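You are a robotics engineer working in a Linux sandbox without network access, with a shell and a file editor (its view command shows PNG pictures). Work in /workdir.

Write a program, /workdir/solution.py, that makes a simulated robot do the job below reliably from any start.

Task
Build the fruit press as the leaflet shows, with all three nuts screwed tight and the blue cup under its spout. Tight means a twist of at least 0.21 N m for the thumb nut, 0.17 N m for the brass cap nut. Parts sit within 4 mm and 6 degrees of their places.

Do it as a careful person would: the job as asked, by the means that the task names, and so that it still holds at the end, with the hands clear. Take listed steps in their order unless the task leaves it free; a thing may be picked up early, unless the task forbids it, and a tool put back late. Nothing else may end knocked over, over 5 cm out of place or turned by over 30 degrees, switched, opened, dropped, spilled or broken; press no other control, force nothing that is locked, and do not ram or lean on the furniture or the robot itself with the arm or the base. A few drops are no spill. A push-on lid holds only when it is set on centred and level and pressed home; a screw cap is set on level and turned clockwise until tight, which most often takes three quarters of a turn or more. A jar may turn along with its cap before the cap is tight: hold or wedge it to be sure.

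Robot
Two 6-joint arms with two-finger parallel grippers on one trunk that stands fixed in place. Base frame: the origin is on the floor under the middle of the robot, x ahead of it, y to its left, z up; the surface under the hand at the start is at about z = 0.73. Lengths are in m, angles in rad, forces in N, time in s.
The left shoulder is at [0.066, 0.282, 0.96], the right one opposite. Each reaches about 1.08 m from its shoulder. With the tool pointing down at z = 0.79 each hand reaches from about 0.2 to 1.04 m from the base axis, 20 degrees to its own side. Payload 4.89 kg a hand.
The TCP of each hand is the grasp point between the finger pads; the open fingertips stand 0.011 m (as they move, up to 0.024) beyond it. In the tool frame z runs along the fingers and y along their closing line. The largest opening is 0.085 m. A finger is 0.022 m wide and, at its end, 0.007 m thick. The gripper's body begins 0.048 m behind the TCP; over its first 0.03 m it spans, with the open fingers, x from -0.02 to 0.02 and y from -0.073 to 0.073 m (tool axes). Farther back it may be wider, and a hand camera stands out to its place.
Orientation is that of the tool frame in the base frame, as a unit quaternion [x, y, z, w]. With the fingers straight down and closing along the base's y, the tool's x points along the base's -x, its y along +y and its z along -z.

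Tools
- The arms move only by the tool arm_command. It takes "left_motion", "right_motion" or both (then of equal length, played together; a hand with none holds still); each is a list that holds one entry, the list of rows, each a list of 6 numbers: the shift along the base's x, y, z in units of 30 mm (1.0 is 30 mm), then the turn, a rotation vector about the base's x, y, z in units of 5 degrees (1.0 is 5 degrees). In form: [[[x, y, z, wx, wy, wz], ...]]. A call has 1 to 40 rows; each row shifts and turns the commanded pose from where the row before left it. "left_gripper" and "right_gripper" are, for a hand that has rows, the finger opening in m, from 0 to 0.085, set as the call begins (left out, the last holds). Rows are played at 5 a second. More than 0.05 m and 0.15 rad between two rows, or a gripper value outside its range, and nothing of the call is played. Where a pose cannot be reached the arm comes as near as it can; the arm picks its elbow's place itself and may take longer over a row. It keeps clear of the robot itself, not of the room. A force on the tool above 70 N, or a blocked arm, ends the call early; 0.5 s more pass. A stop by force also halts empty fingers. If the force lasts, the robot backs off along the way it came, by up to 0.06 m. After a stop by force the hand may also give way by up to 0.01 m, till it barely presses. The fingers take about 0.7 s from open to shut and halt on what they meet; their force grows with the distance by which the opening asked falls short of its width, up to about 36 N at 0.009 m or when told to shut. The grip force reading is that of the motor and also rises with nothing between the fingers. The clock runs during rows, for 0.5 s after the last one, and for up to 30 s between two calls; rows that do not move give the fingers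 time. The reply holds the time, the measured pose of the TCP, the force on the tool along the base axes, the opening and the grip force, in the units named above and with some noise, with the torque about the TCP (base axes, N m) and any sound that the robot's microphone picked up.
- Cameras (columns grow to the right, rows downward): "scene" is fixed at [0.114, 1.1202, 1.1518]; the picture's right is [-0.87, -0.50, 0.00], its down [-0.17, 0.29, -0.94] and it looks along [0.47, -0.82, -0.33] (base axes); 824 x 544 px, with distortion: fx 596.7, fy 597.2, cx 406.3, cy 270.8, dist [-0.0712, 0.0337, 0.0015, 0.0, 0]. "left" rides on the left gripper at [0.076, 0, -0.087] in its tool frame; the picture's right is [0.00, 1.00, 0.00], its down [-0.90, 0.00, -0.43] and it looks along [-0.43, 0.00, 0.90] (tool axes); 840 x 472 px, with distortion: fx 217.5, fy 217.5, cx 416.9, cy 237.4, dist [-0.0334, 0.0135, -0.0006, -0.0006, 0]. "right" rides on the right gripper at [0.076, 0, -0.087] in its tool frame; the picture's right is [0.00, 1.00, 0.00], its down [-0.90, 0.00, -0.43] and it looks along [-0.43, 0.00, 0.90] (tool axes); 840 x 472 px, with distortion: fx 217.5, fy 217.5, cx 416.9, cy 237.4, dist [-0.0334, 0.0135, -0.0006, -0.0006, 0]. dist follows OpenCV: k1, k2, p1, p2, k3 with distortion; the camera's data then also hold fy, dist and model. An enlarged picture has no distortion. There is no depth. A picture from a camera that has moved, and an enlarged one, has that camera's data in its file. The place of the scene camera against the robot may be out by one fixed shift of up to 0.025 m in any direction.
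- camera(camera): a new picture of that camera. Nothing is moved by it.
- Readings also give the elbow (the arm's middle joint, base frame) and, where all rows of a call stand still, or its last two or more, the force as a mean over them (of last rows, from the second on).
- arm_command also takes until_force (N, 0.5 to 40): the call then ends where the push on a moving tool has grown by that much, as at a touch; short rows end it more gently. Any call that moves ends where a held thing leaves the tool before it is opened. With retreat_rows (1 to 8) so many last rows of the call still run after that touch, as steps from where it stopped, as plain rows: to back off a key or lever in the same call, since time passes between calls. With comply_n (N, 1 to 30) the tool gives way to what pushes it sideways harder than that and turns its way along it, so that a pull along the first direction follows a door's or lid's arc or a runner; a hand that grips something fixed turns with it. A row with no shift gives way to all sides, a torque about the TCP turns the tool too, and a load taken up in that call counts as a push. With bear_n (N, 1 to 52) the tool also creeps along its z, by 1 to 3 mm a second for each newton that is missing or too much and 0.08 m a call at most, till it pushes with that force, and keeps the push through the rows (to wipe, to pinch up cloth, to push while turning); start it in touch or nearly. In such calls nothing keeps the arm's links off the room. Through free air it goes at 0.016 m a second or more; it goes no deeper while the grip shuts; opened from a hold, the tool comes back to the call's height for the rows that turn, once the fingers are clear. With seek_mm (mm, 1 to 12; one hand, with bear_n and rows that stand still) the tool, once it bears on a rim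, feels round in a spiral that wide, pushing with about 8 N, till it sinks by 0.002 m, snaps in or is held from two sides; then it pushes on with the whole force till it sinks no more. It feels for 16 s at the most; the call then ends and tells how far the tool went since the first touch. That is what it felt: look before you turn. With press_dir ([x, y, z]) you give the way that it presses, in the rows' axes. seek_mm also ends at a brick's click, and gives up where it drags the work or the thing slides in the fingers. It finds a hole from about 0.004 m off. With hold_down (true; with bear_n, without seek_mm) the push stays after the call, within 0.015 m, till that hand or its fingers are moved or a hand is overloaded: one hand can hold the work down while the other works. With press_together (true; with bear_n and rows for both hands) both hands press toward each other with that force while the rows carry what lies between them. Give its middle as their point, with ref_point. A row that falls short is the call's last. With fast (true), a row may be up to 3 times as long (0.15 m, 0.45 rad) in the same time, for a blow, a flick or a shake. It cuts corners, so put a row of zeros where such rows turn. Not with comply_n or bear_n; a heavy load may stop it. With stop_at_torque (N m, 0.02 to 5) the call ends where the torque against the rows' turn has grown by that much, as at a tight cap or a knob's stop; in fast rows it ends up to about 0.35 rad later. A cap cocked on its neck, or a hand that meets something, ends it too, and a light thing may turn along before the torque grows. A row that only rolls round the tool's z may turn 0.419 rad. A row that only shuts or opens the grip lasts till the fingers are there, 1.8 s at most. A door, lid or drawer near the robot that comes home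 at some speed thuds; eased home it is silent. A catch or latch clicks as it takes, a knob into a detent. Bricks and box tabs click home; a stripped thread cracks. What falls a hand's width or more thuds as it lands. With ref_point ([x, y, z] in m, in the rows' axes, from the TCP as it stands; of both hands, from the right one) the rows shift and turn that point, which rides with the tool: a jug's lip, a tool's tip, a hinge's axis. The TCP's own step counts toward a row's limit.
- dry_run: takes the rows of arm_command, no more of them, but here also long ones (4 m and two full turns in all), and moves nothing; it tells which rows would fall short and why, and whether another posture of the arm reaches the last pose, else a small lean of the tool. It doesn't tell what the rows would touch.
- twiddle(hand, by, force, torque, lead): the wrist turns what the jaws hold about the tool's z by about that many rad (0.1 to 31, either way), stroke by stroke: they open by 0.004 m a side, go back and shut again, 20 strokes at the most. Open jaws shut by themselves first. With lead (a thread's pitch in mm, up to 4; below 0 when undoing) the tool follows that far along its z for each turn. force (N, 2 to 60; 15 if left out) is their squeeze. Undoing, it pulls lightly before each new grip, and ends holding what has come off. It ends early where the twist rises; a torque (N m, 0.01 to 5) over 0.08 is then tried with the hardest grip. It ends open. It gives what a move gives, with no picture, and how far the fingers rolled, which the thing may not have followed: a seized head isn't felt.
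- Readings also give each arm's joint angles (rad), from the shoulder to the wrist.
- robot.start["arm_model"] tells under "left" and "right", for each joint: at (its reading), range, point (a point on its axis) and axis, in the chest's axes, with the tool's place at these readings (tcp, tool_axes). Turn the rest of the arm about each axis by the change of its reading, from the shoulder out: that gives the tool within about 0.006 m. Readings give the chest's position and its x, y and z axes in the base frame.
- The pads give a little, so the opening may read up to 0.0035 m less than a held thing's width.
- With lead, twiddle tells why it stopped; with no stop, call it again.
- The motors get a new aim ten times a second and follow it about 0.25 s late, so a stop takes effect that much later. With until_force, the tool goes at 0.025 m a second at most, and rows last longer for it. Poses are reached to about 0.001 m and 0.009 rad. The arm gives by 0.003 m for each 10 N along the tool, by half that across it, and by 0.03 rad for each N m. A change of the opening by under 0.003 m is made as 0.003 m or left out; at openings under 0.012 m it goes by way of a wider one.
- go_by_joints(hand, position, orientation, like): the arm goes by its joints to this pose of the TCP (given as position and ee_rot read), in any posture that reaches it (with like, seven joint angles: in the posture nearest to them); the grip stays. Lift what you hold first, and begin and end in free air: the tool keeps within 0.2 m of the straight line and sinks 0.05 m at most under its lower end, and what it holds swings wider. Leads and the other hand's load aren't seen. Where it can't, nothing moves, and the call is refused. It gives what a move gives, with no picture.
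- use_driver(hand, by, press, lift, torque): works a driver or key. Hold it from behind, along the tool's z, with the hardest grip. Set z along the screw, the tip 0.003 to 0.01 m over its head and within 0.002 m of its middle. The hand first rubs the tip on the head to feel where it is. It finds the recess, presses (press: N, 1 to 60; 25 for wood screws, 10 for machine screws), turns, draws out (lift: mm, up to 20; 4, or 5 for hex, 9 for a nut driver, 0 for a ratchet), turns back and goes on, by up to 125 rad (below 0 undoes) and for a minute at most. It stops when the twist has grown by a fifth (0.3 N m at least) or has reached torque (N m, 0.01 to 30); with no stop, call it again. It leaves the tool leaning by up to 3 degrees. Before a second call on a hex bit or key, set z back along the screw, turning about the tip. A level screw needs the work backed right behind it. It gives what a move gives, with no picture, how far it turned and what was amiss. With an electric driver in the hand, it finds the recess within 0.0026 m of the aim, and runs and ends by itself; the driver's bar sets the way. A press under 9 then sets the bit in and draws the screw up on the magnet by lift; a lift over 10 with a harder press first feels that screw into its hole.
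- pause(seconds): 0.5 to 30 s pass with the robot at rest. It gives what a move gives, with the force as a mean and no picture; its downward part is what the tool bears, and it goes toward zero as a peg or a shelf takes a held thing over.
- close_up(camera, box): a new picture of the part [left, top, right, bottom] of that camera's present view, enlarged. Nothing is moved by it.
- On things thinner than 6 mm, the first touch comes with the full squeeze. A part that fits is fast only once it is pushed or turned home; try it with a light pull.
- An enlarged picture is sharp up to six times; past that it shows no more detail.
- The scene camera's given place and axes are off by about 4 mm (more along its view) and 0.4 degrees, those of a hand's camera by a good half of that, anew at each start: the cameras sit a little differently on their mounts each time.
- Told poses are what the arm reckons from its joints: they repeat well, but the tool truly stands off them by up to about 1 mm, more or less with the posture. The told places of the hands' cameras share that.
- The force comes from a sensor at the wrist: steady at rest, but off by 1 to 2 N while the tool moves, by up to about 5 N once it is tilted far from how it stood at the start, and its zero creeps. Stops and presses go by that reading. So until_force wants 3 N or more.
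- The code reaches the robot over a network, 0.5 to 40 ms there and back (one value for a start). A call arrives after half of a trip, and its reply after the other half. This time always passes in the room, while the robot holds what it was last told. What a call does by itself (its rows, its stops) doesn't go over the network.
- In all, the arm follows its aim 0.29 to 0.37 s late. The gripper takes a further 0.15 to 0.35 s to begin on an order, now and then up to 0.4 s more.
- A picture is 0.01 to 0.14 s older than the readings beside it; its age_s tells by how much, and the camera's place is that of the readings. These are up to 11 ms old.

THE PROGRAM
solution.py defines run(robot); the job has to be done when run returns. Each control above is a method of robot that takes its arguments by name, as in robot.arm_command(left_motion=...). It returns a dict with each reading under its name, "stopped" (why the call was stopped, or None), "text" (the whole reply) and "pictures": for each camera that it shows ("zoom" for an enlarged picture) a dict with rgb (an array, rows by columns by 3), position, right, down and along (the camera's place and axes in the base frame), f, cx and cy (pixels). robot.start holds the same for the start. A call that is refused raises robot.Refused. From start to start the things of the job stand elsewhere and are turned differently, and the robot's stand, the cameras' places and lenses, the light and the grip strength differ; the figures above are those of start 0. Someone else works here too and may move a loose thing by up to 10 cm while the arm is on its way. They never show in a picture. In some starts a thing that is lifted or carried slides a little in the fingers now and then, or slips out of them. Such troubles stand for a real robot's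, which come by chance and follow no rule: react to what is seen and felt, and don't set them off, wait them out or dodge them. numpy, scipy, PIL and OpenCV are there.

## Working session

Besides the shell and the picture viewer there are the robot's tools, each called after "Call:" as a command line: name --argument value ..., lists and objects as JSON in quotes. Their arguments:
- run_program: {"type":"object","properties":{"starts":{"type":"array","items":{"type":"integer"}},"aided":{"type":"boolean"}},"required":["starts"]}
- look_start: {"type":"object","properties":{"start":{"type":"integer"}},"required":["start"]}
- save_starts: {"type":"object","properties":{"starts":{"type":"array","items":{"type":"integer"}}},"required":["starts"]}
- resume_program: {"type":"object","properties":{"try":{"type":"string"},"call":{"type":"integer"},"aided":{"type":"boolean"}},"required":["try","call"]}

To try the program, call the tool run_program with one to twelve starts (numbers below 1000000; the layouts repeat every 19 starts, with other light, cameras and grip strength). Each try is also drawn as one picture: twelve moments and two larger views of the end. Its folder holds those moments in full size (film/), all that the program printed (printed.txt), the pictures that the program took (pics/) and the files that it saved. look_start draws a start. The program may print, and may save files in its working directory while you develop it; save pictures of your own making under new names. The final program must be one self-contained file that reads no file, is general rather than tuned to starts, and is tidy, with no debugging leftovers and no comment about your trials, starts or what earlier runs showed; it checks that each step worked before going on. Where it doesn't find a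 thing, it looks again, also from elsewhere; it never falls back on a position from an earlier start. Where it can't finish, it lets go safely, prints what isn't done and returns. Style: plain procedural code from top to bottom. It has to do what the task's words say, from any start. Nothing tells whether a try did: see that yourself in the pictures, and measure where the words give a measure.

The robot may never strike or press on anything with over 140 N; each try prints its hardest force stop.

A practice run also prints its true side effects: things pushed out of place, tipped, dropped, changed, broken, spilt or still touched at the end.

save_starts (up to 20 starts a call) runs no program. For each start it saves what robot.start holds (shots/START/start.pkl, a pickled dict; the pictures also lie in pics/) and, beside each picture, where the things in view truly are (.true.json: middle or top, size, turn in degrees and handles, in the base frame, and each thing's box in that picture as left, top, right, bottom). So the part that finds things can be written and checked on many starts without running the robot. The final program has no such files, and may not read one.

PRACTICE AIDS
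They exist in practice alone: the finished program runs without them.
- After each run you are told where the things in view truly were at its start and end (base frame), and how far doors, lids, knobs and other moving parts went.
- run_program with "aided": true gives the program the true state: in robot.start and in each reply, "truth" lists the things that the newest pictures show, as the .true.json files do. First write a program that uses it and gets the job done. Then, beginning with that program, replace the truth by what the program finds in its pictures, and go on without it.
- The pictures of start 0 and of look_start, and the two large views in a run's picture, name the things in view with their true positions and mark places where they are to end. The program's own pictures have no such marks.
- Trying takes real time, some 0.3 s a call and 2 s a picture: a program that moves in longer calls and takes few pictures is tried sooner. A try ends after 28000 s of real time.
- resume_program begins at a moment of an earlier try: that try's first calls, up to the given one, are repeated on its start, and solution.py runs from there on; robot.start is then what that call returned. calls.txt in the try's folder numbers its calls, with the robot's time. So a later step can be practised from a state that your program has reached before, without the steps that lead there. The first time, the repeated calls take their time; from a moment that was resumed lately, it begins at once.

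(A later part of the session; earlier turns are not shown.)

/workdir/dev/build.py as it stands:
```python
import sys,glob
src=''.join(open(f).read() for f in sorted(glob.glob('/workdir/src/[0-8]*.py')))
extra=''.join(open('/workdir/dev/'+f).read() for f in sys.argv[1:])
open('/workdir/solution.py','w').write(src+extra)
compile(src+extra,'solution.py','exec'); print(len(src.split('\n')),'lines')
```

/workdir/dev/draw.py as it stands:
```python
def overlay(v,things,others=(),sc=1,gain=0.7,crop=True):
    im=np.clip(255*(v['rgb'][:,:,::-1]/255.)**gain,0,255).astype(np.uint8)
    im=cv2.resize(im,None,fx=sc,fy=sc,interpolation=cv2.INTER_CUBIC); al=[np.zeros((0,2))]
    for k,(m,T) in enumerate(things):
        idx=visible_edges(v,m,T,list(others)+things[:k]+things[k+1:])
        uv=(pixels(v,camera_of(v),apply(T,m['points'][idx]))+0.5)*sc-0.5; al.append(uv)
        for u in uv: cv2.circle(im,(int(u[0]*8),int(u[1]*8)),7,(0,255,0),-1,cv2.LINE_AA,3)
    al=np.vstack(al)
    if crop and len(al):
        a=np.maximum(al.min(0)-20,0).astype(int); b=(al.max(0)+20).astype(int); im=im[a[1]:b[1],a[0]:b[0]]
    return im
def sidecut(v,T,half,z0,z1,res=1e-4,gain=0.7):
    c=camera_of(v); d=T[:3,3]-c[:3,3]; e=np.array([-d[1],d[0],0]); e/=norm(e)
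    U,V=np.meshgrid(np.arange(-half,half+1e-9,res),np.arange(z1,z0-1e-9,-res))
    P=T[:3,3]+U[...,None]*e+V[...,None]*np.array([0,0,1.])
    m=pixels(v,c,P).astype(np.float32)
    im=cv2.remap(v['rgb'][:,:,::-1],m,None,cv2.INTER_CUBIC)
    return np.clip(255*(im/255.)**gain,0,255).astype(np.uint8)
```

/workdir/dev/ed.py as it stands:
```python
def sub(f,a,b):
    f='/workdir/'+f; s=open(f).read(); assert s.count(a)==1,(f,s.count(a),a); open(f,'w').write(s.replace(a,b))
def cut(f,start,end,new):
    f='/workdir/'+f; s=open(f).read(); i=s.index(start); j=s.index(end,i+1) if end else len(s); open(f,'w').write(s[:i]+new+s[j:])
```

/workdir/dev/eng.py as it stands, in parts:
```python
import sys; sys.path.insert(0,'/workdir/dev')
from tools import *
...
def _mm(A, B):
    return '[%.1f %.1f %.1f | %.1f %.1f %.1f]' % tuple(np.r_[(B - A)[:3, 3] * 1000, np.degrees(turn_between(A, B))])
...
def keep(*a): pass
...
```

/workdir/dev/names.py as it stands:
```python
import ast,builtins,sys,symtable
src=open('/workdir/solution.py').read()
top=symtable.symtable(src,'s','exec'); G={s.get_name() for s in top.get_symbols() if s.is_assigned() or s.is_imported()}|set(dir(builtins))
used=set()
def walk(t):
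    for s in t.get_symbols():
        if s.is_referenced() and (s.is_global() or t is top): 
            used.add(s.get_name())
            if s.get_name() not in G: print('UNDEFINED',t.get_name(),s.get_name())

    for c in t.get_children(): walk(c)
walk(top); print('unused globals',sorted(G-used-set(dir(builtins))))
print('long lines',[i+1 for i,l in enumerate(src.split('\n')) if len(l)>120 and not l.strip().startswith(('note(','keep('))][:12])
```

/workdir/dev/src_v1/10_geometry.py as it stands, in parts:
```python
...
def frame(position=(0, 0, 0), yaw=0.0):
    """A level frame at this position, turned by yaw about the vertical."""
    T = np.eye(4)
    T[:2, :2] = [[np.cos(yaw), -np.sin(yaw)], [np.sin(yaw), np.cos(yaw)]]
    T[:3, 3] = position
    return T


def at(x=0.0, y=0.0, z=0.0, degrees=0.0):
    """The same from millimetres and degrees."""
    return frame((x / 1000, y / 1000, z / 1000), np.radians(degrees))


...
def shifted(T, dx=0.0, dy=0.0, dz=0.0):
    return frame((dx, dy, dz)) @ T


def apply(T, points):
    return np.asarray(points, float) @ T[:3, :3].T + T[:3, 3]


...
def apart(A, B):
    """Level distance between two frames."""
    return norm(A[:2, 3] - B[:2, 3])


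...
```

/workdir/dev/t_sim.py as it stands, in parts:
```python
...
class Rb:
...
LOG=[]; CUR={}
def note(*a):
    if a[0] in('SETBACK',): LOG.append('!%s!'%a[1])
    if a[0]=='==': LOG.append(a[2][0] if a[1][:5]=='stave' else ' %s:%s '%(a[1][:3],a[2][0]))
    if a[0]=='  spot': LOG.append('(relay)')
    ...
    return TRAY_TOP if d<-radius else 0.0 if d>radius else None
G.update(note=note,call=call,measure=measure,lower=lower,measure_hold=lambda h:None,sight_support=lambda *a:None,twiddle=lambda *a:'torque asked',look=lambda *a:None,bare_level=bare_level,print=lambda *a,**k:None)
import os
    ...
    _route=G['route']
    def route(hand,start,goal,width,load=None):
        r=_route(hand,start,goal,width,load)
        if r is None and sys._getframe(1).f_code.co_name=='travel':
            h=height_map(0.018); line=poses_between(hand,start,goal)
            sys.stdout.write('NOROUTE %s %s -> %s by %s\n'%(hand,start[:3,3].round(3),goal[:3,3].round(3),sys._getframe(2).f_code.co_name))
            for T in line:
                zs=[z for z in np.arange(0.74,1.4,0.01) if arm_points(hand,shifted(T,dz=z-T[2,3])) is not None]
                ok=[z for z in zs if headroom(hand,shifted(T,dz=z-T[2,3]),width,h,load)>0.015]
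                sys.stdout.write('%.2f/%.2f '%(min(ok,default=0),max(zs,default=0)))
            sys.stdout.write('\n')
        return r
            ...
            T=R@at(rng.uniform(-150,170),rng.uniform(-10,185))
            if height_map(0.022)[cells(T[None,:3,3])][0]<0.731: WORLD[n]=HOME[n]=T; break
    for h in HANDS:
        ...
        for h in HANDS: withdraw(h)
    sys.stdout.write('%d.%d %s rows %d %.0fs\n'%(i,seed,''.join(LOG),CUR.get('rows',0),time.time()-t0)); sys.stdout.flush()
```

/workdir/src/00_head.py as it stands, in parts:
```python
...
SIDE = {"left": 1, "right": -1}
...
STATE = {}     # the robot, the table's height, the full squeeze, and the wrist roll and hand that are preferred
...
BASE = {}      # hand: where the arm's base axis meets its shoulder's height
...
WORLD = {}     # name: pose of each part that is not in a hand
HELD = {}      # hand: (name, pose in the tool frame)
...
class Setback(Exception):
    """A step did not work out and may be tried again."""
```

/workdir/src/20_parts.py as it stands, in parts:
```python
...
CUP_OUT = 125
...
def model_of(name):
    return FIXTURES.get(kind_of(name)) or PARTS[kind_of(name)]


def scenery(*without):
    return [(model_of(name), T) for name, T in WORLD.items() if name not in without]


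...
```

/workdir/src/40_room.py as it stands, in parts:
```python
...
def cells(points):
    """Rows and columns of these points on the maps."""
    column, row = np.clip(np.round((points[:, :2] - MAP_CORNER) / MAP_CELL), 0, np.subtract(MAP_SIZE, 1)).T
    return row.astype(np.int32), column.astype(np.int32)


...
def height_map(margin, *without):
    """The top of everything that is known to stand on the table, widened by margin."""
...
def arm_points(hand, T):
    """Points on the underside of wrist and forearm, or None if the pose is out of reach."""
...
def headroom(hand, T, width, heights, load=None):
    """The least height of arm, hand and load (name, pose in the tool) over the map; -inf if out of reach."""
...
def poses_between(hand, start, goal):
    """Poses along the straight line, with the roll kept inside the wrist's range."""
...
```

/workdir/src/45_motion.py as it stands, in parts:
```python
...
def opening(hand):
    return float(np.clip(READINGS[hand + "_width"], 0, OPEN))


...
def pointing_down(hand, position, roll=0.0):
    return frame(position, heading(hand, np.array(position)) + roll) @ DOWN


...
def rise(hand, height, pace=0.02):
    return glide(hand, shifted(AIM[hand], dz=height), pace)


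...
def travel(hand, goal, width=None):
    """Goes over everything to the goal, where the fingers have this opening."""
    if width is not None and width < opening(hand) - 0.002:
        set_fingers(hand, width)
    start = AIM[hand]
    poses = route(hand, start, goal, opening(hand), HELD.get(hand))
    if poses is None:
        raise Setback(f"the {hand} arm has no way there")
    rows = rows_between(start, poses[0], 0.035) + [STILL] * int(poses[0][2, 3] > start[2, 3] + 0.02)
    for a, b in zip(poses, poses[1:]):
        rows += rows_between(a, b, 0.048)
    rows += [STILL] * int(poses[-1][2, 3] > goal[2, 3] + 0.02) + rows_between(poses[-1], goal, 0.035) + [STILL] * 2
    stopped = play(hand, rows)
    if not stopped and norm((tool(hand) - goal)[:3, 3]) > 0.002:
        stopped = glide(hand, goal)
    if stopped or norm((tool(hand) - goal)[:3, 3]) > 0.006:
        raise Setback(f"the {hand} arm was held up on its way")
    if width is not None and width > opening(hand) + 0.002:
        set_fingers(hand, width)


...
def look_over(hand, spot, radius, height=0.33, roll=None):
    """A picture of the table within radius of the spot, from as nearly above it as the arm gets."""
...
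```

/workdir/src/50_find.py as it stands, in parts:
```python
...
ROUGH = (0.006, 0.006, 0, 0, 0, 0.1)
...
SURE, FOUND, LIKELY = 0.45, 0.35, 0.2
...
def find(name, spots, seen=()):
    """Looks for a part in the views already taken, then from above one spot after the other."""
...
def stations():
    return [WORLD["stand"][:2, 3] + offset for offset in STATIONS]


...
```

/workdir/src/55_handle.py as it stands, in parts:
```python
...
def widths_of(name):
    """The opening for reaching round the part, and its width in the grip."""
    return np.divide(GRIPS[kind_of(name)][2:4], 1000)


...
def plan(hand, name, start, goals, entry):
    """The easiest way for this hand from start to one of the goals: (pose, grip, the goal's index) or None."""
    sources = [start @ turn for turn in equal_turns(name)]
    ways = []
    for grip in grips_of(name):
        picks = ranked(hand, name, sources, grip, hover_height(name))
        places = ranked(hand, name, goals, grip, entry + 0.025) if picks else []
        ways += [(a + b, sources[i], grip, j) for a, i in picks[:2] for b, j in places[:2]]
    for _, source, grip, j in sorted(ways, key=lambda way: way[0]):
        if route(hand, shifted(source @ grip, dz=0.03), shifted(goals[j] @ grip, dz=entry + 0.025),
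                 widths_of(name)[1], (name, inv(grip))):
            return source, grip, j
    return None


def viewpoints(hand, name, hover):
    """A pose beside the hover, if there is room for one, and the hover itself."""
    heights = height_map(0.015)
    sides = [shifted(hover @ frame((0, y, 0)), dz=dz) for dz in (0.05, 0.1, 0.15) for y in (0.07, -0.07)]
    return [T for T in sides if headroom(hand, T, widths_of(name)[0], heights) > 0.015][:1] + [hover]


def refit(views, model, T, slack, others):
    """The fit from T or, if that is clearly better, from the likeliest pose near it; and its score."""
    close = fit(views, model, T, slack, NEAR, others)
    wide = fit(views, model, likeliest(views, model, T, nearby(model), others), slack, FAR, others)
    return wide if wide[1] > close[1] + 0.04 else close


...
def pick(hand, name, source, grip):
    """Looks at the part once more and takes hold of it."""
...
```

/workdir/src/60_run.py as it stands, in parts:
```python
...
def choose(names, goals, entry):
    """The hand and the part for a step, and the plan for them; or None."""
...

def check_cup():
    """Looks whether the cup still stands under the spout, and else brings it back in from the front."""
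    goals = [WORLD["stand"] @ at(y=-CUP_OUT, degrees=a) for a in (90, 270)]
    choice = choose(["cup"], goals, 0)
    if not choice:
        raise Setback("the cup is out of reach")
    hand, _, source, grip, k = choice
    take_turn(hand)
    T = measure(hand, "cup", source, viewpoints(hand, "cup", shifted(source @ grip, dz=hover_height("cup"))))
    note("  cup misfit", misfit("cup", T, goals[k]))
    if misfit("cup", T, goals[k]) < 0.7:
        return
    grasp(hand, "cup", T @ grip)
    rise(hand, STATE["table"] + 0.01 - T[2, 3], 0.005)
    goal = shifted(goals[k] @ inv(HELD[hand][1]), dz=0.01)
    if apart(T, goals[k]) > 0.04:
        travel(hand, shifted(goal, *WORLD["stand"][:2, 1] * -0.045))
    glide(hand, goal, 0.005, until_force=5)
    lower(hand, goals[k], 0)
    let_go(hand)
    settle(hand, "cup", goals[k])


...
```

```bash
cd /workdir && cat > /tmp/e.py <<'EOF'
import sys; sys.path.insert(0,'/workdir/dev')
from ed import *
cut('src/40_room.py','def route(',None,'''def route(hand, start, goal, width, load=None, margins=(0.024, 0.018, 0.012)):
    """Poses that rise from start, pass over everything and end straight above goal; None if there are none."""
    line = poses_between(hand, start, goal)
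    for margin in margins:
        heights = height_map(margin)
        lifts = np.zeros(len(line))
        for _ in range(2):
            lifts += [np.clip(1.5 * margin - 0.011 - headroom(hand, shifted(T, dz=dz), width, heights, load), 0, 1)
                      for T, dz in zip(line, lifts)]
        least = lifts + [T[2, 3] for T in line]
        z = np.minimum(np.maximum.accumulate(least), np.maximum.accumulate(least[::-1])[::-1])
        z = np.maximum(z, np.maximum(np.r_[z[1:], 0], np.r_[0, z[:-1]]))
        choices = [[shifted(T, dz=height - T[2, 3]) for height in np.linspace(high, low, 6)]
                   for T, high, low in zip(line, z, least)]
        poses = [next((T for T in choice if arm_points(hand, T) is not None), None) for choice in choices]
        if all(T is not None for T in poses):
            return poses
    return None
''')
sub('src/45_motion.py','''    poses = route(hand, start, goal, opening(hand), HELD.get(hand))
    if poses is None:
        raise Setback(f"the {hand} arm has no way there")
''','''    poses = route(hand, start, goal, opening(hand), HELD.get(hand))
    if poses is None:
        via = pointing_down(hand, BASE[hand] + (0.42, -0.15 * SIDE[hand], 0.2))
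        legs = [route(hand, a, b, opening(hand), HELD.get(hand)) for a, b in ((start, via), (via, goal))]
        if not all(legs):
            raise Setback(f"the {hand} arm has no way there")
        poses = legs[0] + legs[1]
''')
sub('src/55_handle.py','''        if route(hand, shifted(source @ grip, dz=0.03), shifted(goals[j] @ grip, dz=entry + 0.025),
                 widths_of(name)[1], (name, inv(grip))):''','''        if route(hand, shifted(source @ grip, dz=0.03), shifted(goals[j] @ grip, dz=entry + 0.025),
                 widths_of(name)[1], (name, inv(grip)), margins=(0.018,)):''')
cut('src/55_handle.py','def viewpoints(','def refit(','''def viewpoints(hand, name, hover):
    """A pose beside the hover, if there is room for one, and the hover itself."""
    heights, width = height_map(0.015), widths_of(name)[0]
    for T in [shifted(hover @ frame((0, y, 0)), dz=dz) for dz in (0.05, 0.1, 0.15, 0.02) for y in (0.07, -0.07)]:
        if headroom(hand, T, width, heights) > 0.015 and arm_points(hand, shifted(T, dz=0.01)) is not None:
            if route(hand, hover, T, width, margins=(0.018,)):
                return [T, hover]
    return [hover]


''')
cut('src/60_run.py','def check_cup(','    rise(hand, STATE','''def check_cup():
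    """Looks whether the cup still stands under the spout, and else brings it back in from the front."""
    goals = [WORLD["stand"] @ at(y=-CUP_OUT, degrees=a) for a in (90, 270)]
    view = look_over("left", goals[0][:2, 3], 0.03, 0.2)
    T, quality = refit([view], model_of("cup"), goals[0], ROUGH, scenery("cup"))
    note("  cup", _mm(goals[0], T), quality)
    keep("cup", [view], [(model_of("cup"), T)], scenery("cup"))
    if quality > FOUND and apart(T, goals[0]) < 0.003:
        return
    find("cup", [goals[0][:2, 3]] + stations())
    choice = choose(["cup"], goals, 0)
    if not choice:
        raise Setback("the cup is out of reach")
    hand, _, T, grip, k = choice
    pick(hand, "cup", T, grip)
''')
sub('src/60_run.py','rise(hand, STATE["table"] + 0.01 - T[2, 3], 0.005)','rise(hand, 0.007, 0.005)')
sub('dev/t_sim.py',"if height_map(0.022)[cells(T[None,:3,3])][0]<0.731:","if height_map(0.024)[cells(T[None,:3,3])][0]<0.731 and np.abs(apply(inv(WORLD['handwheel']),T[:3,3])[:2]).max()>0.08:")
sub('dev/t_sim.py',"G.update(note=note,","G.update(refit=lambda v,m,T,*a:(T,0.5),note=note,")
sub('dev/t_sim.py',"def route(hand,start,goal,width,load=None):\n        r=_route(hand,start,goal,width,load)","def route(hand,start,goal,width,load=None,**k):\n        r=_route(hand,start,goal,width,load,**k)")
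sub('dev/t_sim.py',"''.join(LOG)","''.join(x for j,x in enumerate(LOG) if len(x)<3 or x not in LOG[j-1:j] or x[0]!='!')")
EOF
python /tmp/e.py; cd dev; (timeout 560 python t_sim.py 15 8 0 1 2 3 4 5 6 7 8 9 > /tmp/a.txt 2>&1 &  timeout 560 python t_sim.py 15 8 10 11 12 13 14 15 16 17 18 > /tmp/b.txt 2>&1; wait); cat /tmp/a.txt /tmp/b.txt | wc -l;  cat /tmp/a.txt /tmp/b.txt | grep -E '!|x|relay|False|Error' | cut -c1-300
```

```text
152
1.0  cro:l  thu:l  thu:l OFFTABLE(relay) han:l  cap:l  cup True rows 604 4s
1.1  cro:l  thu:l  thu:r (relay) han:l (relay) cap:l  cup True rows 705 7s
1.2  cro:l  thu:l  thu:l (relay) han:l (relay) cap:l  cup True rows 718 7s
1.3  cro:l  thu:l  thu:r (relay) han:l (relay) cap:l  cup True rows 704 7s
1.4  cro:l  thu:l  thu:r (relay) han:l (relay) cap:l  cup True rows 703 7s
1.5  cro:l  thu:l  thu:r (relay) han:l (relay) cap:l  cup True rows 704 7s
1.6  cro:l  thu:l  thu:r OFFTABLE(relay) han:l  cap:l  cup True rows 648 6s
1.7  cro:l  thu:l  thu:r (relay) han:l (relay) cap:l  cup True rows 704 7s
5.0  cro:l  thu:l  thu:l (relay) han:l  cap:l  cup True rows 578 6s
5.1  cro:l  thu:l  thu:l (relay)(relay)OFFTABLE(relay) han:l  cap:l  cup True rows 669 7s
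5.2  cro:l  thu:l  thu:l (relay) han:l  cap:l  cup True rows 580 6s
5.3  cro:l  thu:l  thu:l (relay) han:l  cap:l  cup True rows 581 6s
5.4  cro:l  thu:l  thu:l (relay)(relay)OFFTABLE(relay) han:l  cap:l  cup True rows 664 7s
5.5  cro:l  thu:l  thu:l (relay) han:l  cap:l  cup True rows 579 6s
5.6  cro:l  thu:l  thu:l (relay) han:l  cap:l  cup True rows 580 6s
5.7  cro:l  thu:l  thu:l (relay)OFFTABLE(relay) han:l  cap:l  cup True rows 664 7s
11.7  cro:l  thu:l !neither hand can bring the thumb nut to its place!GIVEUP rows 170 5s
```

```bash
cd /workdir/dev; V=1 python t_sim.py 15 8 11 | uniq | grep -B1 '^11.7' | cut -c1-300; (timeout 500 python t_sim.py 0 1 0 1 2 3 4 5 6 7 8 9 > /tmp/a.txt 2>&1 &  timeout 500 python t_sim.py 0 1 10 11 12 13 14 15 16 17 18 > /tmp/b.txt 2>&1; wait); cat /tmp/a.txt /tmp/b.txt | cut -c1-200
```

```text
HO thumb nut 0 [('handwheel', array([-85., 131.])), ('cap nut', array([149., 143.])), ('thumb nut 0', array([-141.,    5.]))]
11.7  cro:l  thu:l !neither hand can bring the thumb nut to its place!GIVEUP rows 170 5s
0.0  cup:l  pan:l  flo:l llllllllll hoo:l  plu:l  cro:l  thu:l  thu:l  han:l  cap:l  cup True rows 1694 9s
1.0  cup:l  pan:l  flo:l llllllllll hoo:l  plu:l  cro:l  thu:l  thu:l OFFTABLE(relay) han:l  cap:l  cup True rows 1879 11s
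2.0  cup:l  pan:l  flo:l llllllllll hoo:l  plu:l  cro:l  thu:l  thu:l  han:l  cap:l  cup True rows 1676 9s
3.0  cup:l  pan:l  flo:l llllllllll hoo:l  plu:l  cro:l  thu:l  thu:l  han:l  cap:l  cup True rows 1648 10s
4.0  cup:l  pan:l  flo:l llllllllll hoo:l  plu:l  cro:l  thu:l  thu:l  han:r  cap:l  cup True rows 1798 10s
5.0  cup:l  pan:l  flo:l llllllllll hoo:l  plu:l  cro:l  thu:l  thu:l (relay) han:l  cap:l  cup True rows 1874 12s
6.0  cup:l  pan:l  flo:l llllllllll hoo:l  plu:l  cro:l  thu:l  thu:l  han:r  cap:r  cup True rows 1808 10s
7.0  cup:l  pan:l  flo:l llllllllll hoo:l  plu:l  cro:l  thu:l  thu:l  han:l  cap:l  cup True rows 1650 10s
8.0  cup:l  pan:l  flo:l llllllllll hoo:l  plu:l  cro:l  thu:l  thu:l  han:l  cap:l  cup True rows 1657 10s
9.0  cup:l  pan:l  flo:l llllllllll hoo:l  plu:l  cro:l  thu:l  thu:l  han:l  cap:l  cup True rows 1713 10s
10.0  cup:l  pan:l  flo:l llllllllll hoo:l  plu:l  cro:l  thu:l  thu:l  han:l  cap:l  cup True rows 1672 8s
11.0  cup:l  pan:l  flo:l llllllllll hoo:l  plu:l  cro:l  thu:l  thu:l  han:r  cap:l  cup True rows 1734 9s
12.0  cup:l  pan:l  flo:l llllllllll hoo:l  plu:l  cro:l  thu:l  thu:l  han:r  cap:l  cup True rows 1802 9s
13.0  cup:l  pan:l  flo:l llllllllll hoo:l  plu:l  cro:l  thu:l  thu:l  han:l  cap:l  cup True rows 1702 10s
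14.0  cup:l  pan:l  flo:l llllllllll hoo:l  plu:l  cro:l  thu:l  thu:l  han:l  cap:l  cup True rows 1697 9s
15.0  cup:l  pan:l  flo:l llllllllll hoo:l  plu:l  cro:l  thu:l  thu:l  han:r  cap:l  cup True rows 1800 9s
16.0  cup:l  pan:l  flo:l llllllllll hoo:l  plu:l  cro:l  thu:l  thu:l  han:r  cap:l  cup True rows 1780 9s
17.0  cup:l  pan:l  flo:l llllllllll hoo:l  plu:l  cro:l  thu:l  thu:l  han:r  cap:l  cup True rows 1798 10s
18.0  cup:l  pan:l  flo:l lllllllllr hoo:l  plu:l  cro:l  thu:l  thu:l  han:l  cap:l  cup True rows 1714 9s
```

```bash
cd /workdir && echo '{"first":0,"last":19,"from":""}' > dev/cfg.json; python dev/build.py hooks.py x_steps.py; python dev/names.py
```

```text
1498 lines
UNDEFINED keep overlay
unused globals ['run']
long lines [190, 718, 1125, 1517, 1523, 1543, 1547, 1549]
```

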